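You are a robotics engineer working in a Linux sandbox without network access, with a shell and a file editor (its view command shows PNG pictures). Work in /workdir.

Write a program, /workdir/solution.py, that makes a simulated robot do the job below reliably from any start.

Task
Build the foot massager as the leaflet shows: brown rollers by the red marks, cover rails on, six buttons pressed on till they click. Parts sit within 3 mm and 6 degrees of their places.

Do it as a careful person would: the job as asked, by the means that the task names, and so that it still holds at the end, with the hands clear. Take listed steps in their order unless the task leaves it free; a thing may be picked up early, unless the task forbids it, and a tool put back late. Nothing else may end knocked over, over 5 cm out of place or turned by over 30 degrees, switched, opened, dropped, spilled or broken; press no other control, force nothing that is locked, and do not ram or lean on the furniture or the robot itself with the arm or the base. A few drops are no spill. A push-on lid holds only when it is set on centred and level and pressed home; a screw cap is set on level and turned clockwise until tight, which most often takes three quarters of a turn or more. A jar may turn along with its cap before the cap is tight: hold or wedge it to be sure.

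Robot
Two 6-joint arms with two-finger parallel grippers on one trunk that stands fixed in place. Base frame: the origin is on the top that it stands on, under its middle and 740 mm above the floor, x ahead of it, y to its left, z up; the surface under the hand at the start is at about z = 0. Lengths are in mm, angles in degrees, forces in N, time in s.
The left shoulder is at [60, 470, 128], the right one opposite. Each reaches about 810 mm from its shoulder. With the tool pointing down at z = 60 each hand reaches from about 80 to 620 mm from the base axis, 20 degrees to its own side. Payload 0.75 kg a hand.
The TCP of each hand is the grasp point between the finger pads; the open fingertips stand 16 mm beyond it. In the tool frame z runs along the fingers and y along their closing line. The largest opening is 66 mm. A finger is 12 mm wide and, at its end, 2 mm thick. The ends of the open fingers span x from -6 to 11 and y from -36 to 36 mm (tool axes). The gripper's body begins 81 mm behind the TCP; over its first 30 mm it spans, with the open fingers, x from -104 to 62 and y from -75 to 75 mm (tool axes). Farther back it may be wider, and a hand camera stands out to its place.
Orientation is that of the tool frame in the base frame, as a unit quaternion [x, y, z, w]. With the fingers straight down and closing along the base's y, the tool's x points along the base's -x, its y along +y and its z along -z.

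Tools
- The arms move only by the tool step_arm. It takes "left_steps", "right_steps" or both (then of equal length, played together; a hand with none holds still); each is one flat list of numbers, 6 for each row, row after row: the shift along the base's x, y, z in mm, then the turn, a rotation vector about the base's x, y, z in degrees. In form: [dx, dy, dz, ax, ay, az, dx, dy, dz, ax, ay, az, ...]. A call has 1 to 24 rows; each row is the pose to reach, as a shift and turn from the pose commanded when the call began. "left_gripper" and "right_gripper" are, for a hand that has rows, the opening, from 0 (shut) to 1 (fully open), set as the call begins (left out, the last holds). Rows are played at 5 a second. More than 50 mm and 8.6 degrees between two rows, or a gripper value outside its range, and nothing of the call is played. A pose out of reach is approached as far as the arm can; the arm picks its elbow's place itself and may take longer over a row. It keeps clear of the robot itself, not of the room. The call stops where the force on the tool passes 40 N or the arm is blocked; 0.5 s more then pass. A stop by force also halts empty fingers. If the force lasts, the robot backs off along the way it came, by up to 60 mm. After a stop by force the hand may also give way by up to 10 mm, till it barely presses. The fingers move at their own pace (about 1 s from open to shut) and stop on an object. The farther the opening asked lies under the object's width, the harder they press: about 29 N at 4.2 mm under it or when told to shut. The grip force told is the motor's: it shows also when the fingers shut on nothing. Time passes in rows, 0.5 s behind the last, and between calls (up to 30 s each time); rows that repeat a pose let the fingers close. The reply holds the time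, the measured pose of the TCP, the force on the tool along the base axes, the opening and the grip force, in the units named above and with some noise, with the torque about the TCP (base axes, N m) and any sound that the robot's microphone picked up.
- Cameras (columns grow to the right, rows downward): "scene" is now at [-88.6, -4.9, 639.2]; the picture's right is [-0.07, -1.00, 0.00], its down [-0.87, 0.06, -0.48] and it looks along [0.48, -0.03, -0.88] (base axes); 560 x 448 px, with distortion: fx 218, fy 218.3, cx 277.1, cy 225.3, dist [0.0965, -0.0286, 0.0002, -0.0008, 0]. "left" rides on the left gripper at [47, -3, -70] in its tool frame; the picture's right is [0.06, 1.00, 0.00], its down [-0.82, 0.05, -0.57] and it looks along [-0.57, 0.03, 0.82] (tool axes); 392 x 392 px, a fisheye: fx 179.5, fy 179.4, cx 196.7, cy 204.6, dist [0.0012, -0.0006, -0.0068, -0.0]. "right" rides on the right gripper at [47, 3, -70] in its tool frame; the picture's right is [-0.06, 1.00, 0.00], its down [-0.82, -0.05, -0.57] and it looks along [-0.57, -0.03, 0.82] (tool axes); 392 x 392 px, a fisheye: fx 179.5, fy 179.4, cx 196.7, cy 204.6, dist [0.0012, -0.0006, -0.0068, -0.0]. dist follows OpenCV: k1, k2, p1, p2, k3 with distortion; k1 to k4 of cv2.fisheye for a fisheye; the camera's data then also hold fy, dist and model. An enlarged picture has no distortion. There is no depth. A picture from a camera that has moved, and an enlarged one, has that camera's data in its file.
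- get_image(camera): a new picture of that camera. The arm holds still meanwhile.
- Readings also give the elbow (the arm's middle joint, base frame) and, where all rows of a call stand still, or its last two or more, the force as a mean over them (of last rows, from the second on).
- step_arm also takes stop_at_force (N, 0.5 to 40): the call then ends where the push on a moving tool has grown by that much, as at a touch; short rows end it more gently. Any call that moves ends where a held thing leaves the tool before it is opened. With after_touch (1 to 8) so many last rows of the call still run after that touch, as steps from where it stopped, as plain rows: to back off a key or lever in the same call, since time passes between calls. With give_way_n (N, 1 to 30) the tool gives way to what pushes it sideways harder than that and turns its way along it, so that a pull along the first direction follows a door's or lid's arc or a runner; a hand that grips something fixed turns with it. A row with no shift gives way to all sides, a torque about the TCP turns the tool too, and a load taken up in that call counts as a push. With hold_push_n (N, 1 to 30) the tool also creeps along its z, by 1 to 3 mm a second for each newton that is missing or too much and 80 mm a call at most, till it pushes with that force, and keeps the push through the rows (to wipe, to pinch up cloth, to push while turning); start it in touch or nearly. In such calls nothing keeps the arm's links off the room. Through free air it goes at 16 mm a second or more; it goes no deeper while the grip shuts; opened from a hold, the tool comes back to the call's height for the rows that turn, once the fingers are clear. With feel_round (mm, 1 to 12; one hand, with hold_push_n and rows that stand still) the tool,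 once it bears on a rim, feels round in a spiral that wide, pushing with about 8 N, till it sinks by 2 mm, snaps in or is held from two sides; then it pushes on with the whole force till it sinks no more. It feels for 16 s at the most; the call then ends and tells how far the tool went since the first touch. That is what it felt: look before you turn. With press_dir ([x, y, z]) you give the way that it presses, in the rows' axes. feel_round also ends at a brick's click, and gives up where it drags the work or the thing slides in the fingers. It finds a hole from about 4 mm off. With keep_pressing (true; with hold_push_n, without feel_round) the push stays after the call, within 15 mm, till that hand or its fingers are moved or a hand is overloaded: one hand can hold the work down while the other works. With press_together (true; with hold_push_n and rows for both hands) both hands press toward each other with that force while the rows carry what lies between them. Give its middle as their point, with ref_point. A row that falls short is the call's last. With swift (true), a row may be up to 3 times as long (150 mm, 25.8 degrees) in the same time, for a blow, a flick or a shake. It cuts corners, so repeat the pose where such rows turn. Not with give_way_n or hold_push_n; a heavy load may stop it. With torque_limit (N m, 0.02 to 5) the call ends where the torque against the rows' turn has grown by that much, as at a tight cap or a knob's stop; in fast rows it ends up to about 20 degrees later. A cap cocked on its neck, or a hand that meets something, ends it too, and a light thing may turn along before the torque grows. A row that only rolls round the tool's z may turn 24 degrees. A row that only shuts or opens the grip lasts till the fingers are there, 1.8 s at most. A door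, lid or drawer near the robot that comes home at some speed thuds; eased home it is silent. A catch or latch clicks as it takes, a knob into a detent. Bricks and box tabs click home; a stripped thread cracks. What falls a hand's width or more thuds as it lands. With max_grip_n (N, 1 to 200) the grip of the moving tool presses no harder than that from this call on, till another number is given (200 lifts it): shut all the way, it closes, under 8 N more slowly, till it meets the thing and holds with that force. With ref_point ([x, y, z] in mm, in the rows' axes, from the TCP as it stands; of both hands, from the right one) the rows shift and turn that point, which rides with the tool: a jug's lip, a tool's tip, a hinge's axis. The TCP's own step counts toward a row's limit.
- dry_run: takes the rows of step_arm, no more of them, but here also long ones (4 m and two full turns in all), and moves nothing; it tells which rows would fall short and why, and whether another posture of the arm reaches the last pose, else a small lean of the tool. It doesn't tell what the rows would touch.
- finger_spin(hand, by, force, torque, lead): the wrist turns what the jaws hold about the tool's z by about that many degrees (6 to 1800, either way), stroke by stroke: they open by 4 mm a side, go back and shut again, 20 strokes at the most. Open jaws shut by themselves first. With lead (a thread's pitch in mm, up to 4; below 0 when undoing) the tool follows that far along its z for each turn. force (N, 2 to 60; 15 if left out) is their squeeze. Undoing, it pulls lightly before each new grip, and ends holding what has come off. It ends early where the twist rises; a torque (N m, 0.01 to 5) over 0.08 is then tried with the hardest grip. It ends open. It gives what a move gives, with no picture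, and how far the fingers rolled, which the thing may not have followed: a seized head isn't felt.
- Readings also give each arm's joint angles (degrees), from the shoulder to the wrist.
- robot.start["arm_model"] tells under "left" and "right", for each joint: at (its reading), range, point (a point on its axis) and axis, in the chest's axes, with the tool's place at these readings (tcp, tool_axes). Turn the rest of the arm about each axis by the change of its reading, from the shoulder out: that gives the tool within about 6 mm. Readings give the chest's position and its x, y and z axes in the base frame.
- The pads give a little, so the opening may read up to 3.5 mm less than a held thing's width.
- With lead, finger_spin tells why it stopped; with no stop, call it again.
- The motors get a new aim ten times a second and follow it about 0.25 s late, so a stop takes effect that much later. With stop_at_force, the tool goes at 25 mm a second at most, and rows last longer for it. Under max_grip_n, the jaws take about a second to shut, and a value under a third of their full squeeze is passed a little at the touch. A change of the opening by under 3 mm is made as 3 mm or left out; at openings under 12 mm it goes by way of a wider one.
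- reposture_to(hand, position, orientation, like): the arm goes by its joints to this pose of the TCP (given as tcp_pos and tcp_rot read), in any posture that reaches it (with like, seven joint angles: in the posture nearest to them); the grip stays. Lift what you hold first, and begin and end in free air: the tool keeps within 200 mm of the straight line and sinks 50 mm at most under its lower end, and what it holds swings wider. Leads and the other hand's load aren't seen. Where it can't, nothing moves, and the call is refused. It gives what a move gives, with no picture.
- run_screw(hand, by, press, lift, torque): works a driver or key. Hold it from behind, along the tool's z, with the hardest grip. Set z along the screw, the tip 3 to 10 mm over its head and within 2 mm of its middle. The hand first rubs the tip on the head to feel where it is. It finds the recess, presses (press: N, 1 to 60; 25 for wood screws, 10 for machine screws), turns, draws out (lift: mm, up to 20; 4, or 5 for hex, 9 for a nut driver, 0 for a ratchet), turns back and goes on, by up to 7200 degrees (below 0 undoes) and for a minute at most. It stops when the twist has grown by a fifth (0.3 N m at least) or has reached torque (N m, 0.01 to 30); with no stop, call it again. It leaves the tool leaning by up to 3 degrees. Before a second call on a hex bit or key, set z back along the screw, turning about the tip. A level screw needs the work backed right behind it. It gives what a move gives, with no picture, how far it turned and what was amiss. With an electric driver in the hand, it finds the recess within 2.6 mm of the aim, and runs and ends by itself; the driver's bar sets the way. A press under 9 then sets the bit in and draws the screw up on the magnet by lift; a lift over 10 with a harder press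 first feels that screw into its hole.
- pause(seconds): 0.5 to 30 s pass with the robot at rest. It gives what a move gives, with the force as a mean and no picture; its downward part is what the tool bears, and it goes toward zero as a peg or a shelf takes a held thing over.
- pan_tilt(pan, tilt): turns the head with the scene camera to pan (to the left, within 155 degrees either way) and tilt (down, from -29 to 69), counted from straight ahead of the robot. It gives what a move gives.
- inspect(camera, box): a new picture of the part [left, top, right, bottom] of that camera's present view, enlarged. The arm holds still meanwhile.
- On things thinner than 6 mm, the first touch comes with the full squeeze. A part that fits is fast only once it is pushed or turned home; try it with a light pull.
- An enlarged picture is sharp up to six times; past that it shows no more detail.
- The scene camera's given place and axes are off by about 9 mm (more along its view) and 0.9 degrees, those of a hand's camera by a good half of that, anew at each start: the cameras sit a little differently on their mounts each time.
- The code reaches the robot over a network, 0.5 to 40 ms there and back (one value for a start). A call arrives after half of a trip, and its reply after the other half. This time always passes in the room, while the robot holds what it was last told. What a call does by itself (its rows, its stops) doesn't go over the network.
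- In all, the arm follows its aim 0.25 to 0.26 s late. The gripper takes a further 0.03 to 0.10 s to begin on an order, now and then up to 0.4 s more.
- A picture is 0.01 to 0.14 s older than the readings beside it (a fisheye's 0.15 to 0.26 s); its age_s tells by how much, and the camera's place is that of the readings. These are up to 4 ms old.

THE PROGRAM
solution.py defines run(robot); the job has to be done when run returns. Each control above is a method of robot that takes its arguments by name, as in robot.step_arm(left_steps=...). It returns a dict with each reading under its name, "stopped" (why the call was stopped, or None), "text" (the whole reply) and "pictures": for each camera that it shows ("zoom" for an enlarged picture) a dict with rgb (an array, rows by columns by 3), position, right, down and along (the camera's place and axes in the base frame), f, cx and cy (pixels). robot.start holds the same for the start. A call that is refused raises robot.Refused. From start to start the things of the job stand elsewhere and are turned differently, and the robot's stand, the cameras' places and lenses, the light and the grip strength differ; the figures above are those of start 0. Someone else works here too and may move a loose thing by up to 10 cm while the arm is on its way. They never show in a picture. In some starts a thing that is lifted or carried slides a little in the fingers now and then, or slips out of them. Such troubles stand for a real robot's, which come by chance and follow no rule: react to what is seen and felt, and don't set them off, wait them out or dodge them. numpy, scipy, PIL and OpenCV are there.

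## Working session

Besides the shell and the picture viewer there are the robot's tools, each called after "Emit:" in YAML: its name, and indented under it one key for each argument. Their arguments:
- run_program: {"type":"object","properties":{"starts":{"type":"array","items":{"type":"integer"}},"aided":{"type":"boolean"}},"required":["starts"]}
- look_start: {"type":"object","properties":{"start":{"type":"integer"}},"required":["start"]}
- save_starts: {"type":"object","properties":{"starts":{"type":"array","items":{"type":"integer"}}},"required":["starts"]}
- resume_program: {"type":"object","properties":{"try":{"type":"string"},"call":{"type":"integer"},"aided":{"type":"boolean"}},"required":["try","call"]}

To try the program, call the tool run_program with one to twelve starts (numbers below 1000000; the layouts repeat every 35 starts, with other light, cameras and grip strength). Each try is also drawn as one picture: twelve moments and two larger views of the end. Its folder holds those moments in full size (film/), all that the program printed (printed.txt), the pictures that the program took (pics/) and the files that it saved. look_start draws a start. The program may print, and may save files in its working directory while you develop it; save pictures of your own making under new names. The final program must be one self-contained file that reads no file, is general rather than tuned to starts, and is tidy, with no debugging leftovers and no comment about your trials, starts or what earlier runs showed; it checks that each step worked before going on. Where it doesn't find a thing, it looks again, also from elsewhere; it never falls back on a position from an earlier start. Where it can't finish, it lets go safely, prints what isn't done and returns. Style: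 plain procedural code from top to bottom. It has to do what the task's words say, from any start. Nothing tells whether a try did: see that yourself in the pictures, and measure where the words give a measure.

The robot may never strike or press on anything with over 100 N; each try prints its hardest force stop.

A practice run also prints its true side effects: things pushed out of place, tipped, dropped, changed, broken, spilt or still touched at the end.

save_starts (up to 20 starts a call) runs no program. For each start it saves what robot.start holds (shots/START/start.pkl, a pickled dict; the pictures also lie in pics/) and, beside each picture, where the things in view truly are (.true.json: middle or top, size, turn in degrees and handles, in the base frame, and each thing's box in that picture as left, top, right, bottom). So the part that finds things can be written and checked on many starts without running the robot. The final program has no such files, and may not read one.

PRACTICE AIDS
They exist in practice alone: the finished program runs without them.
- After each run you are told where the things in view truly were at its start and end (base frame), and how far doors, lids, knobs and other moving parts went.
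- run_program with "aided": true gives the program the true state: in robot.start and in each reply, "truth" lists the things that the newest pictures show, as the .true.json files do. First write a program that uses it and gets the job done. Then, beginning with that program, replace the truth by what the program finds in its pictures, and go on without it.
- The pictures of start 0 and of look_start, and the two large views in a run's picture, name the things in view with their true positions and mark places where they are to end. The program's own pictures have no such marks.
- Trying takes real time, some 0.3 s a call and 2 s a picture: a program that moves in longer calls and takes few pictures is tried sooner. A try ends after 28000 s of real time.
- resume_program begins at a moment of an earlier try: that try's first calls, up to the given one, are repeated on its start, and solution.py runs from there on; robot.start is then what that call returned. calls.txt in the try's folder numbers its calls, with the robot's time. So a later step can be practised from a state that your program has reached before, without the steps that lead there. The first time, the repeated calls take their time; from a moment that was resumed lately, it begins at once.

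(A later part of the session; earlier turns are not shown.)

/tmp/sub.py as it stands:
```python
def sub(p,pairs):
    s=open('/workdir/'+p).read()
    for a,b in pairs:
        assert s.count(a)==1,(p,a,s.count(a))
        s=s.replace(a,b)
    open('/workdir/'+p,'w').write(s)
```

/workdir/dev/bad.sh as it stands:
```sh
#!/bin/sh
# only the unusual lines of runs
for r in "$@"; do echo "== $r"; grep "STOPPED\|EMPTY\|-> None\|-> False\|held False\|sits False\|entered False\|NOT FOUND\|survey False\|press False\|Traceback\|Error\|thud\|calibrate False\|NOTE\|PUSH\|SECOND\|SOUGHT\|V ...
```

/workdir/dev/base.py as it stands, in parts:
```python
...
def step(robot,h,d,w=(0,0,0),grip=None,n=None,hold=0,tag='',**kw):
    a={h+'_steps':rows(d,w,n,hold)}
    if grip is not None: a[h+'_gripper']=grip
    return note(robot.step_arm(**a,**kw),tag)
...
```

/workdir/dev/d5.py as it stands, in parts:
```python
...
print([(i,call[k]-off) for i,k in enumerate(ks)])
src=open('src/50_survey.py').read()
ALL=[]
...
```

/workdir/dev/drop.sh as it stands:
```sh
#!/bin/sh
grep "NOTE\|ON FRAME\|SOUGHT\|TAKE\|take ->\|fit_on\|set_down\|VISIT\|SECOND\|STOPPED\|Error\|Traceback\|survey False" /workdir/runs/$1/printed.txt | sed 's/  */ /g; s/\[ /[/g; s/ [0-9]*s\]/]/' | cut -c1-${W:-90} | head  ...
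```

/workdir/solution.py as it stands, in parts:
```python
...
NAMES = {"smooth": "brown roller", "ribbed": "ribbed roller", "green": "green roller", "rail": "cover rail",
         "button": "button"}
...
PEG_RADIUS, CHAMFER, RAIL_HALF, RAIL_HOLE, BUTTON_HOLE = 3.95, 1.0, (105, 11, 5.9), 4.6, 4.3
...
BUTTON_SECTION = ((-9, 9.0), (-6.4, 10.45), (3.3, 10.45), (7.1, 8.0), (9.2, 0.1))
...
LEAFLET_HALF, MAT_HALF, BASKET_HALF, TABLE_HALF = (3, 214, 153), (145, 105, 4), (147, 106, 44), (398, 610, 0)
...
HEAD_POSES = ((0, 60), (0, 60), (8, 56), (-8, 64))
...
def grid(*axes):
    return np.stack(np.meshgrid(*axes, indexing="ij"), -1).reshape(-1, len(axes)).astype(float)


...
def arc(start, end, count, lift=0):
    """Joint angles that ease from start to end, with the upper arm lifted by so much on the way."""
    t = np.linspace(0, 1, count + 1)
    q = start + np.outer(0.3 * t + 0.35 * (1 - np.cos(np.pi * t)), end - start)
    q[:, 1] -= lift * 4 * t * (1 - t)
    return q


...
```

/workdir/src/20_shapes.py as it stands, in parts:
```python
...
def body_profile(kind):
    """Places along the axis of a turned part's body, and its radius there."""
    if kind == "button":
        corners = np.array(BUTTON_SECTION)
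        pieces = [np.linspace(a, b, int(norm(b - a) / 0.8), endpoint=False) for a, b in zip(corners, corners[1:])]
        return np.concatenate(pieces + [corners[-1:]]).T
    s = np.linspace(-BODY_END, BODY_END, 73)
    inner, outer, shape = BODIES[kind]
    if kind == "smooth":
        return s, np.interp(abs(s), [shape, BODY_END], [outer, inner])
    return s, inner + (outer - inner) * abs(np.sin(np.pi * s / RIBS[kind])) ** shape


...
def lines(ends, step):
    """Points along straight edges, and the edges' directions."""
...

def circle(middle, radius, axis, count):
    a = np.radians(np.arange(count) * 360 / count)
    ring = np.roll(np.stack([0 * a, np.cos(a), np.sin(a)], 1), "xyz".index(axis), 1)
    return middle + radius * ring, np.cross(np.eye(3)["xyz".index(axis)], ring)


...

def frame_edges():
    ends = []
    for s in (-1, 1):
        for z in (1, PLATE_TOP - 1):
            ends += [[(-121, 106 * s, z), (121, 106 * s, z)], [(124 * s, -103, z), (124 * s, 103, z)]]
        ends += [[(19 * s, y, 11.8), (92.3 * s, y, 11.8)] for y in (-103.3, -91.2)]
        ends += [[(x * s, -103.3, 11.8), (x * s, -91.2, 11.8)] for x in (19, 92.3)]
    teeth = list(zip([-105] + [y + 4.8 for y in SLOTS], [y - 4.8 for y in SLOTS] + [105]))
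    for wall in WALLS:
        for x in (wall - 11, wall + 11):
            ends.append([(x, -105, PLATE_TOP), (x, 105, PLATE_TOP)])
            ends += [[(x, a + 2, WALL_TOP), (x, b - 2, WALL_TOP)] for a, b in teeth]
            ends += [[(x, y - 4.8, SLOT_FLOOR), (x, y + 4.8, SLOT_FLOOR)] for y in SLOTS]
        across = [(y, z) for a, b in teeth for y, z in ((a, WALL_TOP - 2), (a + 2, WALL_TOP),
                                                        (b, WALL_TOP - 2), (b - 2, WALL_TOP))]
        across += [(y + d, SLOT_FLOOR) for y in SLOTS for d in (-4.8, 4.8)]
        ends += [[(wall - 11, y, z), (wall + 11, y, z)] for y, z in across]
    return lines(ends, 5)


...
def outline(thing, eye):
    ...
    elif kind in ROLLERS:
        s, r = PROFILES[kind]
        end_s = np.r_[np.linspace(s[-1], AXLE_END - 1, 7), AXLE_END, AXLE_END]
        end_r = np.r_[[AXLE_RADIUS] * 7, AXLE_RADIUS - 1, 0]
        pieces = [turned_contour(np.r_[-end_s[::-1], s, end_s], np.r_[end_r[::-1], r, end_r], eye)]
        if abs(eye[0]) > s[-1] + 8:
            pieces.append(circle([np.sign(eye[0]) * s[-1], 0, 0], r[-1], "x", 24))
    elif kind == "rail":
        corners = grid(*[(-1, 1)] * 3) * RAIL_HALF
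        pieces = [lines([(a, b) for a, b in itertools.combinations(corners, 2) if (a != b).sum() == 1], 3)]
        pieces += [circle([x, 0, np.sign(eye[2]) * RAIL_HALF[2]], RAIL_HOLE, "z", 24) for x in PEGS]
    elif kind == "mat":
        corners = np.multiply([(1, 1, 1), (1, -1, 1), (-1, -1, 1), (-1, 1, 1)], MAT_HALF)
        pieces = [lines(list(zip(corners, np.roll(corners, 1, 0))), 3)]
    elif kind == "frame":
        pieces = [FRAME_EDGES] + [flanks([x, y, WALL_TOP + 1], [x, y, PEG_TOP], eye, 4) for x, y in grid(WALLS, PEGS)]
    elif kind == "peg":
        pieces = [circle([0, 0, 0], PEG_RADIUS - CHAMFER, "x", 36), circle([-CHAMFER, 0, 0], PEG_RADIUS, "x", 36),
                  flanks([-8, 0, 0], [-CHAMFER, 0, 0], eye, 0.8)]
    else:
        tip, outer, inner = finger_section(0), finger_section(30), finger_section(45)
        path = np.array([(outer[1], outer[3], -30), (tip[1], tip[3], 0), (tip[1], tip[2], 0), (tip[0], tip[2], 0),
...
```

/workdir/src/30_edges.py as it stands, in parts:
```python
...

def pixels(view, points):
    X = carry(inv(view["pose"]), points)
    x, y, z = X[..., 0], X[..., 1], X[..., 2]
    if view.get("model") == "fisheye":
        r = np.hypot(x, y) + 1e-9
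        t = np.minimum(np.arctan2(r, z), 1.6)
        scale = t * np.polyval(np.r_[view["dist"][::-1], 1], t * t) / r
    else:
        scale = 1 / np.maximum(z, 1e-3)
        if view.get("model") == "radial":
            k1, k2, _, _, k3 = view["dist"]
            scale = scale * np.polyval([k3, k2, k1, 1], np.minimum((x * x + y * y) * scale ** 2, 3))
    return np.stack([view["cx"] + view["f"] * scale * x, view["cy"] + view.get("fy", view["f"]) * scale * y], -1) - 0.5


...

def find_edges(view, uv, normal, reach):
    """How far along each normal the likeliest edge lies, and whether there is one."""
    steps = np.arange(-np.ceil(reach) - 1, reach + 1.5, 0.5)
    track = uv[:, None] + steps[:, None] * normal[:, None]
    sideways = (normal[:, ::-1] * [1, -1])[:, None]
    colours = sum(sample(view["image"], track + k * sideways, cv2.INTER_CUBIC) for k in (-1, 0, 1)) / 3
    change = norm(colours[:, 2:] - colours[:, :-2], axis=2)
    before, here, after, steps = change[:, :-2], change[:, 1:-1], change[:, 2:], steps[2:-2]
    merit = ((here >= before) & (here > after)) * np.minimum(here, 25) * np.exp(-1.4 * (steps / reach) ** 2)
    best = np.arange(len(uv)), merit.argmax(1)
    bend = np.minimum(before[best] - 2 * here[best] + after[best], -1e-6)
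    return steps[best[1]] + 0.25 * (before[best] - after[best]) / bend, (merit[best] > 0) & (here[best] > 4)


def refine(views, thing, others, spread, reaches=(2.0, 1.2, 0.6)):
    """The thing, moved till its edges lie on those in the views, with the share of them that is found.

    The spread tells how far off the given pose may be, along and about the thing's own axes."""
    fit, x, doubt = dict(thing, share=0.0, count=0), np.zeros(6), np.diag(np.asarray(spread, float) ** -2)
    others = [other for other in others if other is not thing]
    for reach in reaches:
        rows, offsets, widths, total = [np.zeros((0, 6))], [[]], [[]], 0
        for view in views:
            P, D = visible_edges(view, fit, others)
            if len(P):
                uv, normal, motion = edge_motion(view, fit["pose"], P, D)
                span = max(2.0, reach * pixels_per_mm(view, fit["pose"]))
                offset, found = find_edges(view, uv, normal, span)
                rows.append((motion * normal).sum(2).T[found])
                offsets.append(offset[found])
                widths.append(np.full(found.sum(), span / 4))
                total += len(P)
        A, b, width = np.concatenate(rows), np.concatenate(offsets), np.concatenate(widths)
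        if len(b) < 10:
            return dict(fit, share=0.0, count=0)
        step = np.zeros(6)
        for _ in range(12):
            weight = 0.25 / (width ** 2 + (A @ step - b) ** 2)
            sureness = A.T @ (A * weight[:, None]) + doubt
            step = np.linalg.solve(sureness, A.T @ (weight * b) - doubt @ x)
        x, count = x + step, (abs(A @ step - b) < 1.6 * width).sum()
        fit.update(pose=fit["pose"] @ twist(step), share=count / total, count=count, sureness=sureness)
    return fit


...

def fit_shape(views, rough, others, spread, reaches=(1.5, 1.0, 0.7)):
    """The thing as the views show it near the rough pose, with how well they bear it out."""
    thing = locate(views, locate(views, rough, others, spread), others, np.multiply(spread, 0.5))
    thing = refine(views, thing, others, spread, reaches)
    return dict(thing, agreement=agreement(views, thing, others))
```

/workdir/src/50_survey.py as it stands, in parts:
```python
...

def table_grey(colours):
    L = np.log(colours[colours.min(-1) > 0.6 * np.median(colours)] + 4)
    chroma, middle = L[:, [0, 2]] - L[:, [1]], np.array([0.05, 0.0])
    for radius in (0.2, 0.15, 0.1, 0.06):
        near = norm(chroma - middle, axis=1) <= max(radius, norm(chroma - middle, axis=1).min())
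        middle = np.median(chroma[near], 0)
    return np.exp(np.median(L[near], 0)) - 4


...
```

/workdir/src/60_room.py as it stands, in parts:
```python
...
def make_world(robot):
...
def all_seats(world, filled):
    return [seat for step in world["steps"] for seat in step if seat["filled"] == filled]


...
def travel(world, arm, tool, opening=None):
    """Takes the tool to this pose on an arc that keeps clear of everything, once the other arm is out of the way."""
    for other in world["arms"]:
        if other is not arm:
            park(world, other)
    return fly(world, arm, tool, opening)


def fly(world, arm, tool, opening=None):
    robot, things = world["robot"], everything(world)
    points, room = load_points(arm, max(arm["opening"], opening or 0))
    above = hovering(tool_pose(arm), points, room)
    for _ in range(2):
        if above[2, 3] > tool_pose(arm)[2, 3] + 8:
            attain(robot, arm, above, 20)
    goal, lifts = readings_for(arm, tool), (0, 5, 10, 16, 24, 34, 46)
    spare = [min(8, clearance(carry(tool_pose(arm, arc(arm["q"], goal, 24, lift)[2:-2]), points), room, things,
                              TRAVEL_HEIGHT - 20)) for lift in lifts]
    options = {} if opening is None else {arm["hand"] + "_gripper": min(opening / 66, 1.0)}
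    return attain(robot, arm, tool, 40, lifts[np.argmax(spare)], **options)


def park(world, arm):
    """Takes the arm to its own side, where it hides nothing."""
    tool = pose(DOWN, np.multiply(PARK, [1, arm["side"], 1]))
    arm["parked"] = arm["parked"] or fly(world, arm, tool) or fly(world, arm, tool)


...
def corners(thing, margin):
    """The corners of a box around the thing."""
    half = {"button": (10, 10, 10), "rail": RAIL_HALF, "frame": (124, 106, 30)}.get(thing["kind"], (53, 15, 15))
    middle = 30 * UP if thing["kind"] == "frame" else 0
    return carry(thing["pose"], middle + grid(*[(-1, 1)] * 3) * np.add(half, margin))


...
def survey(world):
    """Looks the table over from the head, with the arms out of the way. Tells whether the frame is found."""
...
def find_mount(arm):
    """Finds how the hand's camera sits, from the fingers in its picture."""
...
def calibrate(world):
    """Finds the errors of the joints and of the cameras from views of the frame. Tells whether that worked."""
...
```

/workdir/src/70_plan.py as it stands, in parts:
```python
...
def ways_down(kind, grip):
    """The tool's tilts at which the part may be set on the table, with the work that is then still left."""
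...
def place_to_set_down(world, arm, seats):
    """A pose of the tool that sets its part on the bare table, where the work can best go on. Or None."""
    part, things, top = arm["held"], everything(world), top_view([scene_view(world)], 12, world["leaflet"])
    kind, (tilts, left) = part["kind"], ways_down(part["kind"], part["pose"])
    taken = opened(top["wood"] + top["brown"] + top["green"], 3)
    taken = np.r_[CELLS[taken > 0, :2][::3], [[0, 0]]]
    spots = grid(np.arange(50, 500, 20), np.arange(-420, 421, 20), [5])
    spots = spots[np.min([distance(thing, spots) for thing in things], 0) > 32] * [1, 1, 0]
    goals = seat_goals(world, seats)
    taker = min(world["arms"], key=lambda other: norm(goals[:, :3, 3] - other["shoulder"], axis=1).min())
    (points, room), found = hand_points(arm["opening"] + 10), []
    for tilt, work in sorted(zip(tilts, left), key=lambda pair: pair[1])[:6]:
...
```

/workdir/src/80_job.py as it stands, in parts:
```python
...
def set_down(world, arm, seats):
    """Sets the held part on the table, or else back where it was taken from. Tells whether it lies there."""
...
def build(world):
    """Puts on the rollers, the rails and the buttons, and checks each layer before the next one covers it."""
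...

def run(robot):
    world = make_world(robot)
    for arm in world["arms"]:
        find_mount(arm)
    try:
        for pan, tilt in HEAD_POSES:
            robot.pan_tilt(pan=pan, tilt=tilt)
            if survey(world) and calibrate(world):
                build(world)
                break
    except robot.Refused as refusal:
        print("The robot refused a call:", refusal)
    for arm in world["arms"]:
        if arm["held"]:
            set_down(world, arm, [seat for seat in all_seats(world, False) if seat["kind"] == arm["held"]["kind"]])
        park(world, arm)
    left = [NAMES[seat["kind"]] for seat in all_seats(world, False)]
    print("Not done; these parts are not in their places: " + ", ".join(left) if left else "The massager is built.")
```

```bash
cd /workdir && cat > /tmp/e.py <<'E'
import sys,re; sys.path.insert(0,'/tmp')
from sub import sub
sub('src/20_shapes.py',[
('''        corners = np.array(BUTTON_SECTION)
        pieces = [np.linspace(a, b, int(norm(b - a) / 0.8), endpoint=False) for a, b in zip(corners, corners[1:])]
        return np.concatenate(pieces + [corners[-1:]]).T''','''        knots = np.array(BUTTON_SECTION)
        pieces = [np.linspace(a, b, int(norm(b - a) / 0.8), endpoint=False) for a, b in zip(knots, knots[1:])]
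        return np.concatenate(pieces + [knots[-1:]]).T'''),
('''        corners = grid(*[(-1, 1)] * 3) * RAIL_HALF
        pieces = [lines([(a, b) for a, b in itertools.combinations(corners, 2)''','''        box = grid(*[(-1, 1)] * 3) * RAIL_HALF
        pieces = [lines([(a, b) for a, b in itertools.combinations(box, 2)'''),
('''        corners = np.multiply([(1, 1, 1), (1, -1, 1), (-1, -1, 1), (-1, 1, 1)], MAT_HALF)
        pieces = [lines(list(zip(corners, np.roll(corners, 1, 0))), 3)]''','''        top = np.multiply([(1, 1, 1), (1, -1, 1), (-1, -1, 1), (-1, 1, 1)], MAT_HALF)
        pieces = [lines(list(zip(top, np.roll(top, 1, 0))), 3)]'''),
('''def frame_edges():
''','''def frame_edges():
    """Points along the edges of the frame's plate, red marks and slotted walls, and the edges' directions."""
'''),
('''def circle(middle, radius, axis, count):
''','''def circle(middle, radius, axis, count):
    """Points on a circle about "x", "y" or "z", and its directions there."""
'''),
])
sub('src/30_edges.py',[
('def find_edges(view, uv, normal, reach):','def find_edges(view, uv, normal, span):'),
('np.arange(-np.ceil(reach) - 1, reach + 1.5, 0.5)','np.arange(-np.ceil(span) - 1, span + 1.5, 0.5)'),
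('(steps / reach) ** 2','(steps / span) ** 2'),
('def refine(views, thing, others, spread, reaches=(2.0, 1.2, 0.6)):','def refine(views, thing, others, spread, leeways=(2.0, 1.2, 0.6)):'),
('    for reach in reaches:','    for leeway in leeways:'),
('max(2.0, reach * pixels_per_mm','max(2.0, leeway * pixels_per_mm'),
('spread, reaches=(1.5, 1.0, 0.7)):','spread, leeways=(1.5, 1.0, 0.7)):'),
('refine(views, thing, others, spread, reaches)','refine(views, thing, others, spread, leeways)'),
(', count=count, sureness=sureness)',', count=count)'),
('''def pixels(view, points):
''','''def pixels(view, points):
    """Where the points show in the view."""
'''),
])
sub('src/50_survey.py',[('''def table_grey(colours):
''','''def table_grey(colours):
    """The commonest of the bright and nearly grey colours."""
''')])
sub('src/60_room.py',[('''def fly(world, arm, tool, opening=None):
''','''def fly(world, arm, tool, opening=None):
    """Lifts the hand to travelling height and takes it to this pose on an arc. Tells whether it is there."""
'''),
('''    """Takes the tool to this pose on an arc that keeps clear of everything, once the other arm is out of the way."""''','''    """As fly, once the other arm is out of the way."""'''),
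])
sub('src/70_plan.py',[('''    kind, (tilts, left) = part["kind"], ways_down(part["kind"], part["pose"])''','''    tilts, left = ways_down(part["kind"], part["pose"])''')])
s=open('src/80_job.py').read()
a=s.index('def run(robot):')
s=s[:a]+'''def do_job(world):
    """Finds the frame, with the head turned elsewhere if need be, calibrates the arms by it and builds."""
    for arm in world["arms"]:
        find_mount(arm)
    for pan, tilt in HEAD_POSES:
        world["robot"].pan_tilt(pan=pan, tilt=tilt)
        if survey(world) and calibrate(world):
            build(world)
            return
    print("The frame could not be found and measured.")


def clear_away(world):
    """Sets down what a hand still holds, and takes both hands away from the work."""
    for arm in world["arms"]:
        if arm["held"]:
            set_down(world, arm, [seat for step in world["steps"] for seat in step if seat["kind"] == arm["held"]["kind"]])
        park(world, arm)


def run(robot):
    world = make_world(robot)
    for stage in (do_job, clear_away):
        try:
            stage(world)
        except (robot.Refused, ValueError, cv2.error) as trouble:
            print("The work was cut short:", trouble)
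    left = [NAMES[seat["kind"]] for seat in all_seats(world, False)]
    print("Not done; these parts are not in their places: " + ", ".join(left) if left else "The massager is built.")
'''
s=s.replace('''            set_down(world, arm, [seat for step in world["steps"] for seat in step if seat["kind"] == arm["held"]["kind"]])
''','''            set_down(world, arm, next(step for step in world["steps"] if step[0]["kind"] == arm["held"]["kind"]))
''')
open('src/80_job.py','w').write(s)
E
python3 /tmp/e.py; grep -n "sureness" src/*.py dev/*.py | cut -c1-120; ./mk.sh final; awk 'length>120' solution.py; ./mk.sh; cp -r src old/src_038
```

```text
src/30_edges.py:128:            sureness = A.T @ (A * weight[:, None]) + doubt
src/30_edges.py:129:            step = np.linalg.solve(sureness, A.T @ (weight * b) - doubt @ x)
dev/h3.py:14:    print(n,len(parts),gap(f['pose'],T0),'agr %.2f sh %.2f n %d'%(f['agreement'],f['share'],f['count']),'sd
```

Emit:
run_program:
  starts: [154,155,156,157,158,160,161,162]

```text
start 154: the program ran to its end; ended at 1273 s after 883 calls; force stops 0; side effects: none; picture: runs/038_start154/film.png
truly, at the start (base frame, mm): roller frame middle [325.0, 39.0, 29.0], turned -91.0 degrees; smooth foot roller middle [392.0, 260.0, 23.0], turned -87.0 degrees; ribbed foot roller middle [260.0, 254.0, 23.0], turned -87.0 degrees; knobbed foot roller middle [457.0, 264.0, 23.0], turned -87.0 degrees; ribbed foot roller middle [326.0, 257.0, 23.0], turned -87.0 degrees; smooth foot roller middle [323.0, -200.0, 23.0], turned -90.0 degrees; ribbed foot roller middle [455.0, -200.0, 23.0], turned -90.0 degrees; knobbed foot roller middle [93.0, -159.0, 16.0], turned 45.0 degrees; ribbed foot roller middle [389.0, -200.0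, 23.0], turned -90.0 degrees; cover rail middle [353.0, 340.0, 14.0], turned -87.0 degrees; cover rail middle [351.0, 391.0, 14.0], turned -87.0 degrees; cover rail middle [355.0, -281.0, 14.0], turned -90.0 degrees; wooden button middle [158.0, -354.0, 9.0], turned -59.0 degrees; wooden button middle [280.0, -333.0, 17.0], turned -90.0 degrees; wooden button middle [330.0, -333.0, 17.0], turned -90.0 degrees; wooden button middle [380.0, -333.0, 17.0], turned -90.0 degrees
truly, at the end (base frame, mm): roller frame middle [325.0, 40.0, 29.0], turned -91.0 degrees; smooth foot roller middle [258.0, 97.0, 31.0], turned -91.0 degrees; ribbed foot roller middle [395.0, 94.0, 31.0], turned -91.0 degrees; knobbed foot roller middle [349.0, 95.0, 31.0], turned 89.0 degrees; ribbed foot roller middle [304.0, 95.0, 31.0], turned -91.0 degrees; smooth foot roller middle [255.0, -15.0, 31.0], turned -91.0 degrees; ribbed foot roller middle [394.0, -17.0, 31.0], turned -91.0 degrees; knobbed foot roller middle [347.0, -17.0, 31.0], turned 89.0 degrees; ribbed foot roller middle [301.0, -16.0, 31.0], turned -91.0 degrees; cover rail middle [327.0, 151.0, 42.0], turned -91.0 degrees; cover rail middle [325.0, 40.0, 42.0], turned -91.0 degrees; cover rail middle [323.0, -72.0, 42.0], turned -91.0 degrees; wooden button middle [234.0, 152.0, 57.0], turned 128.0 degrees; wooden button middle [417.0, -73.0, 57.0], turned 68.0 degrees; wooden button middle [232.0, 41.0, 57.0], turned 168.0 degrees; wooden button middle [231.0, -70.0, 57.0], turned 25.0 degrees
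 SECOND LOOK ribbed sits
[882 1268s] review 17
The massager is built.
                                                                                                                                                                                                                                                                                                                                                                                                                                                                                                                                                                                                                                                                                                                                                                                                                                                                                                                                                                                                                                                                                                                                                                                                                                                                                                                                                                                                                                                                                                                                                                                                                                                                                                                                                                                                                                                                                                                                                                                                                                                                                                                                                                                                                                                                                                                                                                                                                          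                                                                      
left: [] real 950 s, cpu 166

start 155: the program ran to its end; ended at 1361 s after 912 calls; force stops 0; side effects: none; picture: runs/038_start155/film.png
truly, at the start (base frame, mm): roller frame middle [321.0, 31.0, 29.0], turned -98.0 degrees; smooth foot roller middle [421.0, 244.0, 23.0], turned -79.0 degrees; ribbed foot roller middle [255.0, 260.0, 23.0], turned -90.0 degrees; knobbed foot roller middle [509.0, 222.0, 21.0], turned 87.0 degrees; ribbed foot roller middle [321.0, 260.0, 23.0], turned -90.0 degrees; smooth foot roller middle [323.0, -200.0, 23.0], turned -90.0 degrees; ribbed foot roller middle [455.0, -200.0, 23.0], turned -90.0 degrees; knobbed foot roller middle [214.0, -188.0, 24.0], turned 87.0 degrees; ribbed foot roller middle [389.0, -200.0, 23.0], turned -90.0 degrees; cover rail middle [355.0, 341.0, 14.0], turned -90.0 degrees; cover rail middle [333.0, 394.0, 14.0], turned 86.0 degrees; cover rail middle [355.0, -281.0, 14.0], turned -90.0 degrees; wooden button middle [107.0, -336.0, 9.0], turned -154.0 degrees; wooden button middle [280.0, -333.0, 17.0], turned -90.0 degrees; wooden button middle [330.0, -333.0, 17.0], turned -90.0 degrees; wooden button middle [380.0, -333.0, 17.0], turned -90.0 degrees
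truly, at the end (base frame, mm): roller frame middle [321.0, 32.0, 29.0], turned -99.0 degrees; smooth foot roller middle [261.0, 97.0, 31.0], turned -98.0 degrees; ribbed foot roller middle [398.0, 77.0, 31.0], turned 81.0 degrees; knobbed foot roller middle [352.0, 83.0, 31.0], turned -99.0 degrees; ribbed foot roller middle [306.0, 90.0, 31.0], turned -98.0 degrees; smooth foot roller middle [245.0, -13.0, 31.0], turned -99.0 degrees; ribbed foot roller middle [381.0, -33.0, 31.0], turned -99.0 degrees; knobbed foot roller middle [335.0, -27.0, 31.0], turned 81.0 degrees; ribbed foot roller middle [290.0, -19.0, 31.0], turned -99.0 degrees; cover rail middle [337.0, 142.0, 42.0], turned -98.0 degrees; cover rail middle [320.0, 32.0, 42.0], turned 81.0 degrees; cover rail middle [304.0, -79.0, 42.0], turned -99.0 degrees; wooden button middle [245.0, 155.0, 57.0], turned 6.0 degrees; wooden button middle [229.0, 46.0, 57.0], turned 83.0 degrees; wooden button middle [396.0, -92.0, 57.0], turned 53.0 degrees; wooden button middle [212.0, -64.0, 57.0], turned 16.0 degrees
   0.    0.  ] agr 1.34
[912 1354s] review 17
The massager is built.
                                                                                                                                                                                                                                                                                                                                                                                                                                                                                                                                                                                                                                                                                                                                                                                                                                                                                                                                                                                                                                                                                                                                                                                                                                                                                       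                                                                                                                                                                                                                                                                                                                                                                                                                                                                                                                                                                                                                                                                                                                                                                                                                                                                                                                                                                                                                                                                                                                                                                                                         
left: [] real 1043 s, cpu 185

start 156: the program ran to its end; ended at 1462 s after 984 calls; force stops 0; side effects: none; picture: runs/038_start156/film.png
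truly, at the start (base frame, mm): roller frame middle [310.0, -26.0, 29.0], turned -101.0 degrees; smooth foot roller middle [375.0, 207.0, 23.0], turned -93.0 degrees; ribbed foot roller middle [244.0, 214.0, 23.0], turned -93.0 degrees; knobbed foot roller middle [441.0, 203.0, 23.0], turned -93.0 degrees; ribbed foot roller middle [310.0, 211.0, 23.0], turned -93.0 degrees; smooth foot roller middle [323.0, -250.0, 23.0], turned -90.0 degrees; ribbed foot roller middle [455.0, -250.0, 23.0], turned -90.0 degrees; knobbed foot roller middle [121.0, -313.0, 16.0], turned 141.0 degrees; ribbed foot roller middle [389.0, -250.0, 23.0], turned -90.0 degrees; cover rail middle [346.0, 289.0, 14.0], turned -93.0 degrees; cover rail middle [349.0, 340.0, 14.0], turned -93.0 degrees; cover rail middle [355.0, -331.0, 14.0], turned -90.0 degrees; wooden button middle [163.0, -378.0, 10.0], turned -85.0 degrees; wooden button middle [276.0, -431.0, 9.0], turned -46.0 degrees; wooden button middle [330.0, -383.0, 17.0], turned -90.0 degrees; wooden button middle [380.0, -383.0, 17.0], turned -90.0 degrees
truly, at the end (base frame, mm): roller frame middle [310.0, -26.0, 29.0], turned -101.0 degrees; smooth foot roller middle [253.0, 41.0, 31.0], turned -101.0 degrees; ribbed foot roller middle [388.0, 16.0, 31.0], turned 79.0 degrees; knobbed foot roller middle [343.0, 24.0, 31.0], turned -101.0 degrees; ribbed foot roller middle [297.0, 32.0, 31.0], turned -101.0 degrees; smooth foot roller middle [233.0, -67.0, 31.0], turned -101.0 degrees; ribbed foot roller middle [367.0, -93.0, 31.0], turned 79.0 degrees; knobbed foot roller middle [322.0, -84.0, 31.0], turned 79.0 degrees; ribbed foot roller middle [278.0, -77.0, 31.0], turned -101.0 degrees; cover rail middle [331.0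, 84.0, 42.0], turned -101.0 degrees; cover rail middle [310.0, -26.0, 42.0], turned -101.0 degrees; cover rail middle [289.0, -135.0, 42.0], turned -100.0 degrees; wooden button middle [422.0, 66.0, 57.0], turned -121.0 degrees; wooden button middle [240.0, 100.0, 57.0], turned 108.0 degrees; wooden button middle [198.0, -118.0, 57.0], turned 10.0 degrees; wooden button middle [401.0, -43.0, 57.0], turned 160.0 degrees
SECOND LOOK ribbed sits
[983 1457s] review 17
The massager is built.
                                                                                                                                                                                                                                                                                                                                                                                                                                                                                                                                                                                                                                                                                                                                                                                                                                                                                                                                                                                                                                                                                                                                                                                                                                                                                                                                                                                                                                                                                                                                                                                                                                                                                                                                                                                                                                                                                                                                                                                   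                                                                                                                                                                                                                                                                                                                                                                                                                                                                                                             
left: [] real 1079 s, cpu 189

start 157: the program ran to its end; ended at 1364 s after 917 calls; force stops 0; side effects: none; picture: runs/038_start157/film.png
truly, at the start (base frame, mm): roller frame middle [291.0, 46.0, 29.0], turned -92.0 degrees; smooth foot roller middle [363.0, 263.0, 23.0], turned -90.0 degrees; ribbed foot roller middle [231.0, 263.0, 23.0], turned -90.0 degrees; knobbed foot roller middle [429.0, 263.0, 23.0], turned -90.0 degrees; ribbed foot roller middle [297.0, 263.0, 23.0], turned -90.0 degrees; smooth foot roller middle [323.0, -198.0, 23.0], turned -89.0 degrees; ribbed foot roller middle [455.0, -195.0, 23.0], turned -89.0 degrees; knobbed foot roller middle [216.0, -153.0, 23.0], turned 55.0 degrees; ribbed foot roller middle [389.0, -196.0, 23.0], turned -89.0 degrees; cover rail middle [329.0, 344.0, 14.0], turned -90.0 degrees; cover rail middle [329.0, 395.0, 14.0], turned -90.0 degrees; cover rail middle [356.0, -278.0, 14.0], turned -89.0 degrees; wooden button middle [155.0, -350.0, 9.0], turned 96.0 degrees; wooden button middle [282.0, -331.0, 17.0], turned -89.0 degrees; wooden button middle [332.0, -330.0, 17.0], turned -89.0 degrees; wooden button middle [382.0, -330.0, 17.0], turned -89.0 degrees
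truly, at the end (base frame, mm): roller frame middle [291.0, 47.0, 29.0], turned -92.0 degrees; smooth foot roller middle [225.0, 104.0, 31.0], turned -92.0 degrees; ribbed foot roller middle [362.0, 100.0, 31.0], turned -92.0 degrees; knobbed foot roller middle [316.0, 101.0, 31.0], turned 88.0 degrees; ribbed foot roller middle [270.0, 103.0, 31.0], turned -92.0 degrees; smooth foot roller middle [219.0, -5.0, 31.0], turned -92.0 degrees; ribbed foot roller middle [358.0, -11.0, 31.0], turned -92.0 degrees; knobbed foot roller middle [311.0, -9.0, 31.0], turned 88.0 degrees; ribbed foot roller middle [266.0, -8.0, 31.0], turned -92.0 degrees; cover rail middle [295.0, 158.0, 42.0], turned -92.0 degrees; cover rail middle [291.0, 47.0, 42.0], turned -92.0 degrees; cover rail middle [287.0, -65.0, 42.0], turned -92.0 degrees; wooden button middle [202.0, 161.0, 57.0], turned -86.0 degrees; wooden button middle [380.0, -68.0, 57.0], turned 59.0 degrees; wooden button middle [198.0, 50.0, 57.0], turned 83.0 degrees; wooden button middle [194.0, -61.0, 57.0], turned 9.0 degrees
  -0.   -0.  ] agr 1.28
[917 1358s] review 17
The massager is built.
                                                                                                                                                                                                                                                                                                                                                                                                                                                                                                                                                                                                                                                                                                                                                                                                                                                                                                                                                                                                                                                                                                                                                                                                                                                                                    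                                                                                                                                                                                                                                                                                                                                                                                                                                                                                                                                                                                                                                                                                                                                                                                                                                                                                                                                                                                                                                                                                                                                                                                                            
left: [] real 1038 s, cpu 194

start 158: the program ran to its end; ended at 1384 s after 954 calls; force stops 0; side effects: none; picture: runs/038_start158/film.png
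truly, at the start (base frame, mm): roller frame middle [253.0, 42.0, 29.0], turned 154.0 degrees; smooth foot roller middle [373.0, 274.0, 23.0], turned -90.0 degrees; ribbed foot roller middle [241.0, 274.0, 23.0], turned -90.0 degrees; knobbed foot roller middle [439.0, 274.0, 23.0], turned -90.0 degrees; ribbed foot roller middle [307.0, 274.0, 23.0], turned -90.0 degrees; smooth foot roller middle [323.0, -200.0, 23.0], turned -90.0 degrees; ribbed foot roller middle [455.0, -200.0, 23.0], turned -90.0 degrees; knobbed foot roller middle [99.0, -219.0, 16.0], turned -78.0 degrees; ribbed foot roller middle [389.0, -200.0, 23.0], turned -90.0 degrees; cover rail middle [339.0, 355.0, 14.0], turned -90.0 degrees; cover rail middle [338.0, 406.0, 14.0], turned -90.0 degrees; cover rail middle [355.0, -281.0, 14.0], turned -90.0 degrees; wooden button middle [144.0, -332.0, 9.0], turned 42.0 degrees; wooden button middle [193.0, -381.0, 9.0], turned 19.0 degrees; wooden button middle [330.0, -333.0, 17.0], turned -90.0 degrees; wooden button middle [380.0, -333.0, 17.0], turned -90.0 degrees
truly, at the end (base frame, mm): roller frame middle [254.0, 43.0, 29.0], turned 155.0 degrees; smooth foot roller middle [233.0, 129.0, 31.0], turned -26.0 degrees; ribbed foot roller middle [314.0, 40.0, 31.0], turned -25.0 degrees; knobbed foot roller middle [193.0, 45.0, 31.0], turned 155.0 degrees; ribbed foot roller middle [214.0, 88.0, 31.0], turned -25.0 degrees; smooth foot roller middle [333.0, 82.0, 31.0], turned 155.0 degrees; ribbed foot roller middle [175.0, 4.0, 31.0], turned -25.0 degrees; knobbed foot roller middle [294.0, -2.0, 31.0], turned 155.0 degrees; ribbed foot roller middle [274.0, -43.0, 31.0], turned 155.0 degrees; cover rail middle [153.0, 91.0, 42.0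], turned 155.0 degrees; cover rail middle [254.0, 43.0, 42.0], turned 155.0 degrees; cover rail middle [354.0, -5.0, 42.0], turned -25.0 degrees; wooden button middle [294.0, 127.0, 57.0], turned -104.0 degrees; wooden button middle [394.0, 79.0, 57.0], turned -118.0 degrees; wooden button middle [114.0, 6.0, 57.0], turned -178.0 degrees; wooden button middle [214.0, -41.0, 57.0], turned 74.0 degrees
   0.   -0.  ] agr 1.07
[954 1376s] review 17
The massager is built.
                                                                                                                                                                                                                                                                                                                                                                                                                                                                                                                                                                                                                                                                                                                                                                                                                                                                                                                                                                                                                                                                                                                                                                                                                                                                                                                                                                                                                                                                                                                                                                                                                                                                                                                                                                                                                                                                                                                                                                                                      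                                                                                                                                                                                                                                                                                                                                                                                                                                                                                          
left: [] real 1024 s, cpu 171

start 160: the program ran to its end; ended at 1404 s after 961 calls; force stops 0; side effects: none; picture: runs/038_start160/film.png
truly, at the start (base frame, mm): roller frame middle [314.0, 43.0, 29.0], turned -89.0 degrees; smooth foot roller middle [362.0, 283.0, 23.0], turned -79.0 degrees; ribbed foot roller middle [232.0, 257.0, 23.0], turned -79.0 degrees; knobbed foot roller middle [426.0, 296.0, 23.0], turned -79.0 degrees; ribbed foot roller middle [297.0, 270.0, 23.0], turned -79.0 degrees; smooth foot roller middle [321.0, -200.0, 23.0], turned -90.0 degrees; ribbed foot roller middle [453.0, -200.0, 23.0], turned -90.0 degrees; knobbed foot roller middle [124.0, -133.0, 16.0], turned 42.0 degrees; ribbed foot roller middle [387.0, -164.0, 23.0], turned -79.0 degrees; cover rail middle [313.0, 356.0, 14.0], turned -79.0 degrees; cover rail middle [303.0, 406.0, 14.0], turned -79.0 degrees; cover rail middle [355.0, -281.0, 14.0], turned -90.0 degrees; wooden button middle [72.0, -337.0, 9.0], turned -83.0 degrees; wooden button middle [268.0, -335.0, 17.0], turned 148.0 degrees; wooden button middle [330.0, -333.0, 17.0], turned -90.0 degrees; wooden button middle [380.0, -333.0, 17.0], turned -90.0 degrees
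truly, at the end (base frame, mm): roller frame middle [314.0, 43.0, 29.0], turned -89.0 degrees; smooth foot roller middle [245.0, 97.0, 31.0], turned -89.0 degrees; ribbed foot roller middle [382.0, 100.0, 31.0], turned -89.0 degrees; knobbed foot roller middle [337.0, 99.0, 31.0], turned -89.0 degrees; ribbed foot roller middle [290.0, 99.0, 31.0], turned -90.0 degrees; smooth foot roller middle [245.0, -13.0, 31.0], turned -89.0 degrees; ribbed foot roller middle [383.0, -12.0, 31.0], turned -89.0 degrees; knobbed foot roller middle [338.0, -13.0, 31.0], turned 91.0 degrees; ribbed foot roller middle [292.0, -13.0, 31.0], turned 91.0 degrees; cover rail middle [312.0, 155.0, 42.0], turned -89.0 degrees; cover rail middle [313.0, 43.0, 42.0], turned -89.0 degrees; cover rail middle [315.0, -68.0, 42.0], turned -89.0 degrees; wooden button middle [405.0, 155.0, 57.0], turned 22.0 degrees; wooden button middle [222.0, -69.0, 57.0], turned 118.0 degrees; wooden button middle [221.0, 42.0, 57.0], turned -175.0 degrees; wooden button middle [408.0, -67.0, 57.0], turned 163.0 degrees
   0.    0.  ] agr 1.30
[961 1395s] review 17
The massager is built.
                                                                                                                                                                                                                                                                                                                                                                                                                                                                                                                                                                                                                                                                                                                                                                                                                                                                                                                                                                                                                                                                                                                                                                                                                                                                                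                                                                                                                                                                                                                                                                                                                                                                                                                                                                                                                                                                                                                                                                                                                                                                                                                                                                                                                                                                                                                                                                                                                                                                                                                
left: [] real 1070 s, cpu 188

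start 161: the program ran to its end; ended at 1480 s after 978 calls; force stops 0; side effects: none; picture: runs/038_start161/film.png
truly, at the start (base frame, mm): roller frame middle [290.0, 43.0, 29.0], turned -89.0 degrees; smooth foot roller middle [389.0, 260.0, 23.0], turned -90.0 degrees; ribbed foot roller middle [219.0, 236.0, 23.0], turned -148.0 degrees; knobbed foot roller middle [455.0, 260.0, 23.0], turned -90.0 degrees; ribbed foot roller middle [323.0, 260.0, 23.0], turned -90.0 degrees; smooth foot roller middle [323.0, -200.0, 23.0], turned -90.0 degrees; ribbed foot roller middle [455.0, -200.0, 23.0], turned -90.0 degrees; knobbed foot roller middle [151.0, -194.0, 16.0], turned -101.0 degrees; ribbed foot roller middle [389.0, -200.0, 23.0], turned -90.0 degrees; cover rail middle [355.0, 341.0, 14.0], turned -90.0 degrees; cover rail middle [355.0, 392.0, 14.0], turned -90.0 degrees; cover rail middle [355.0, -281.0, 14.0], turned -90.0 degrees; wooden button middle [130.0, -331.0, 9.0], turned -105.0 degrees; wooden button middle [276.0, -362.0, 12.0], turned 103.0 degrees; wooden button middle [330.0, -333.0, 17.0], turned -90.0 degrees; wooden button middle [380.0, -333.0, 17.0], turned -90.0 degrees
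truly, at the end (base frame, mm): roller frame middle [290.0, 43.0, 29.0], turned -89.0 degrees; smooth foot roller middle [221.0, 97.0, 31.0], turned -89.0 degrees; ribbed foot roller middle [266.0, 99.0, 31.0], turned 91.0 degrees; knobbed foot roller middle [312.0, 98.0, 31.0], turned 90.0 degrees; ribbed foot roller middle [358.0, 99.0, 31.0], turned 91.0 degrees; smooth foot roller middle [222.0, -13.0, 31.0], turned -89.0 degrees; ribbed foot roller middle [360.0, -12.0, 31.0], turned 91.0 degrees; knobbed foot roller middle [313.0, -12.0, 31.0], turned -89.0 degrees; ribbed foot roller middle [268.0, -14.0, 31.0], turned -89.0 degrees; cover rail middle [289.0, 154.0, 42.0], turned -89.0 degrees; cover rail middle [290.0, 44.0, 42.0], turned -89.0 degrees; cover rail middle [291.0, -68.0, 42.0], turned -89.0 degrees; wooden button middle [382.0, 155.0, 57.0], turned -76.0 degrees; wooden button middle [196.0, 153.0, 57.0], turned -29.0 degrees; wooden button middle [197.0, 42.0, 57.0], turned 84.0 degrees; wooden button middle [384.0, -67.0, 57.0], turned 54.0 degrees
  -0.   -0.  ] agr 1.18
[978 1474s] review 17
The massager is built.
                                                                                                                                                                                                                                                                                                                                                                                                                                                                                                                                                                                                                                                                                                                                                                                                                                                                                                                                                                                                                                                                                                                                                                                                                                                                                     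                                                                                                                                                                                                                                                                                                                                                                                                                                                                                                                                                                                                                                                                                                                                                                                                                                                                                                                                                                                                                                                                                                                                                                                                           
left: [] real 1056 s, cpu 188

start 162: the program ran to its end; ended at 1814 s after 1085 calls; force stops 0; side effects: none; picture: runs/038_start162/film.png
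truly, at the start (base frame, mm): roller frame middle [271.0, 63.0, 29.0], turned -178.0 degrees; smooth foot roller middle [377.0, 269.0, 23.0], turned -94.0 degrees; ribbed foot roller middle [224.0, 278.0, 24.0], turned 42.0 degrees; knobbed foot roller middle [443.0, 264.0, 23.0], turned -94.0 degrees; ribbed foot roller middle [312.0, 273.0, 23.0], turned -94.0 degrees; smooth foot roller middle [323.0, -200.0, 23.0], turned -90.0 degrees; ribbed foot roller middle [455.0, -200.0, 23.0], turned -90.0 degrees; knobbed foot roller middle [168.0, -185.0, 16.0], turned 141.0 degrees; ribbed foot roller middle [389.0, -200.0, 23.0], turned -90.0 degrees; cover rail middle [349.0, 352.0, 14.0], turned -94.0 degrees; cover rail middle [353.0, 403.0, 14.0], turned -94.0 degrees; cover rail middle [355.0, -281.0, 14.0], turned -90.0 degrees; wooden button middle [169.0, -374.0, 9.0], turned 141.0 degrees; wooden button middle [280.0, -333.0, 17.0], turned -90.0 degrees; wooden button middle [330.0, -333.0, 17.0], turned -90.0 degrees; wooden button middle [380.0, -333.0, 17.0], turned -90.0 degrees
truly, at the end (base frame, mm): roller frame middle [271.0, 63.0, 29.0], turned -178.0 degrees; smooth foot roller middle [213.0, 130.0, 31.0], turned -178.0 degrees; ribbed foot roller middle [326.0, 88.0, 31.0], turned -178.0 degrees; knobbed foot roller middle [216.0, 39.0, 31.0], turned 2.0 degrees; ribbed foot roller middle [214.0, 85.0, 31.0], turned -178.0 degrees; smooth foot roller middle [323.0, 134.0, 31.0], turned 2.0 degrees; ribbed foot roller middle [329.0, -4.0, 31.0], turned -178.0 degrees; knobbed foot roller middle [326.0, 42.0, 31.0], turned 2.0 degrees; ribbed foot roller middle [217.0, -7.0, 31.0], turned 2.0 degrees; cover rail middle [271.0, 63.0, 42.0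], turned -178.0 degrees; cover rail middle [160.0, 59.0, 42.0], turned -178.0 degrees; cover rail middle [382.0, 67.0, 42.0], turned 2.0 degrees; wooden button middle [268.0, 156.0, 57.0], turned 18.0 degrees; wooden button middle [274.0, -29.0, 57.0], turned 179.0 degrees; wooden button middle [385.0, -26.0, 57.0], turned 179.0 degrees; wooden button middle [163.0, -33.0, 57.0], turned -127.0 degrees
 -0.    0.  ] agr 1.19
[1085 1807s] review 17
The massager is built.
                                                                                                                                                                                                                                                                                                                                                                                                                                                                                                                                                                                                                                                                                                                                                                                                                                                                                                                                                                                                                                                                                                                                                                                                                                                                                                                                                                                                                                                                                                                                                                                                                                                                                                                                                                                                                                                                                                                                                                                                     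                                                                                                                                                                                                                                                                                                                                                                                                                                                                                           
left: [] real 1426 s, cpu 361
```

```bash
cd /workdir; for r in runs/038_*; do echo $r snaps $(grep -c "SOUND.*snap" $r/printed.txt) other $(grep "SOUND" $r/printed.txt | grep -vc snap); done; N=40 W=100 dev/bad.sh $(ls runs | grep ^038_) | grep -v "VISIT\|review\|sits$"; echo; N=400 dev/drop.sh 038_start162 | grep -v VISIT | cut -c1-80
```

```text
runs/038_start154 snaps 6 other 0
runs/038_start155 snaps 6 other 0
runs/038_start156 snaps 6 other 0
runs/038_start157 snaps 6 other 0
runs/038_start158 snaps 6 other 0
runs/038_start160 snaps 6 other 0
runs/038_start161 snaps 6 other 0
runs/038_start162 snaps 6 other 0
== 038_start154
== 038_start155
[385 600s] take -> None
== 038_start156
[509 721s] take -> None
== 038_start157
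[768 1122s] take -> None
== 038_start158
[496 706s] entered False [0.54 0.13 10.81 -4.45 4.2 0.43]
[517 727s] entered False [0.55 -1.14 21.2 0.02 -0.5 0.02]
== 038_start160
[13 24s] f005_frame NOT FOUND
[615 864s] entered False [1.02 1.69 11.43 -0.18 -0.46 -0.89]
[685 963s] entered False [1.04 1.61 10.09 -0.25 -0.59 -1.9 ]
[769 1086s] take -> None
== 038_start161
[13 25s] f005_frame NOT FOUND
[34 80s] f014_frame NOT FOUND
[38 86s] f015_frame NOT FOUND
[142 241s] STOPPED stopped in row 9 (left hand): the held thing left the tool; the commanded pose is
[142 241s] EMPTY HAND (327.2 255.3 59.2|90 90)
[142 241s] held False (3.0 0.0 4.0|180 90) open 0.0
[143 242s] EMPTY HAND (327.2 255.3 59.3|90 90)
[145 246s] take -> None
== 038_start162
[15 28s] f006_frame NOT FOUND
[37 85s] f015_frame NOT FOUND
[226 404s] held False (3.9 0.5 4.3|180 90) open 29.4
[226 404s] line_up -> None
[226 404s] fit_on -> False
[254 468s] held False (3.1 0.5 3.5|180 89) open 29.4
[254 468s] line_up -> None
[254 468s] fit_on -> False
[289 569s] held False (3.8 0.6 5.9|-180 88) open 29.4
[289 569s] line_up -> None
[289 569s] fit_on -> False
[318 641s] held False (3.5 0.6 3.8|-180 90) open 29.4
[318 641s] line_up -> None
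[318 641s] fit_on -> False
[344 702s] held False (3.8 0.4 4.7|-180 90) open 29.4
[344 702s] line_up -> None
[344 702s] fit_on -> False
[576 1106s] take -> None

[50] TAKE smooth (389.2 269.3 23.7|81 90)
[61] take -> ('left', 'direct', 'cost 0.1', 'tilt 0', 'open', 29.4)
[93] fit_on -> True
[93] TAKE smooth (329.9 -202.5 23.7|90 90)
[108] take -> ('right', 'relay', 'cost 3.1', 'tilt 1', 'open', 29.4)
[121] set_down -> True (110.0 -60.6 15.7|105 90)
[121] TAKE smooth (110.0 -60.6 15.7|105 90)
[138] take -> ('left', 'direct', 'cost 0.3', 'tilt 1', 'open', 29.4)
[166] fit_on -> True
[166] TAKE ribbed (322.5 274.2 23.7|81 90)
[179] take -> ('left', 'direct', 'cost 0.1', 'tilt 1', 'open', 29.4)
[209] fit_on -> True
[209] TAKE ribbed (236.0 279.1 23.7|45 90)
[222] take -> ('left', 'direct', 'cost 0.2', 'tilt 0', 'open', 29.4)
[226] fit_on -> False
[238] set_down -> True (89.8 99.9 15.7|-90 90)
[238] TAKE ribbed (89.8 99.9 15.7|-90 90)
[250] take -> ('left', 'direct', 'cost 0.1', 'tilt 0', 'open', 29.4)
[254] fit_on -> False
[266] set_down -> True (90.0 100.2 15.7|-90 90)
[266] TAKE ribbed (90.0 100.2 15.7|-90 90)
[277] take -> ('left', 'direct', 'cost 0.1', 'tilt 0', 'open', 29.4)
[289] fit_on -> False
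[301] set_down -> True (69.7 119.8 15.7|166 90)
[301] TAKE ribbed (69.7 119.8 15.7|166 90)
[313] take -> ('left', 'direct', 'cost 0.1', 'tilt 0', 'open', 29.4)
[318] fit_on -> False
[329] set_down -> True (90.8 100.3 15.7|-90 90)
[329] TAKE ribbed (90.8 100.3 15.7|-90 90)
[340] take -> ('left', 'direct', 'cost 0.1', 'tilt 1', 'open', 29.4)
[344] fit_on -> False
[355] set_down -> True (90.6 100.8 15.7|-89 90)
[355] TAKE ribbed (90.6 100.8 15.7|-89 90)
[366] take -> ('left', 'direct', 'cost 0.1', 'tilt 1', 'open', 29.4)
[394] fit_on -> True
[394] TAKE green (455.8 264.3 23.7|81 90)
[408] take -> ('left', 'direct', 'cost 0.1', 'tilt 0', 'open', 29.4)
[437] fit_on -> True
[437] TAKE green (175.1 -185.1 15.7|144 90)
[451] take -> ('right', 'direct', 'cost 1.0', 'tilt 7', 'open', 29.4)
[480] fit_on -> True
[480] TAKE ribbed (396.6 -204.9 23.7|90 90)
[492] take -> ('right', 'direct', 'cost 0.2', 'tilt 1', 'open', 29.7)
[519] fit_on -> True
[519] TAKE ribbed (463.2 -204.9 23.7|90 90)
[532] take -> ('right', 'direct', 'cost 0.5', 'tilt 0', 'open', 29.7)
[561] fit_on -> True
[571] TAKE rail (363.9 351.1 14.0|177 90)
[576] take -> None
[584] TAKE rail (368.9 403.8 14.0|174 90)
[596] take -> ('left', 'direct', 'cost 0.9', 'tilt 0', 'open', 21.0)
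[640] fit_on -> True
[640] TAKE rail (318.8 371.2 14.0|177 90)
[654] take -> ('left', 'direct', 'cost 0.2', 'tilt 0', 'open', 21.0)
[697] fit_on -> True
[697] TAKE rail (361.4 -283.4 14.0|0 90)
[713] take -> ('right', 'direct', 'cost 1.6', 'tilt 15', 'open', 21.0)
[754] fit_on -> True
[763] TAKE button (284.4 -334.5 17.0|0 0)
[776] take -> ('right', 'direct', 'cost 1.7', 'tilt 22', 'open', 19.6)
[805] fit_on -> True
[805] TAKE button (334.3 -334.5 17.0|0 0)
[820] take -> ('right', 'direct', 'cost 1.7', 'tilt 23', 'open', 19.9)
[852] fit_on -> True
[852] TAKE button (384.3 -334.5 17.0|0 0)
[866] take -> ('right', 'direct', 'cost 1.7', 'tilt 15', 'open', 19.9)
[896] fit_on -> True
[896] TAKE button (436.7 -337.0 17.0|0 0)
[908] take -> ('right', 'direct', 'cost 2.5', 'tilt 22', 'open', 19.9)
[941] fit_on -> True
[941] TAKE button (172.8 -371.6 9.0|0 0)
[953] take -> ('right', 'direct', 'cost 3.5', 'tilt 29', 'open', 19.6)
[991] fit_on -> True
[991] TAKE button (504.1 -344.4 17.0|0 0)
[1007] take -> ('right', 'relay', 'cost 4.1', 'tilt 1', 'open', 19.6)
[1023] set_down -> True (110.2 -59.6 9.0|0 0)
[1023] TAKE button (110.2 -59.6 9.0|0 0)
[1040] take -> ('left', 'direct', 'cost 1.6', 'tilt 15', 'open', 19.6)
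[1076] fit_on -> True
```

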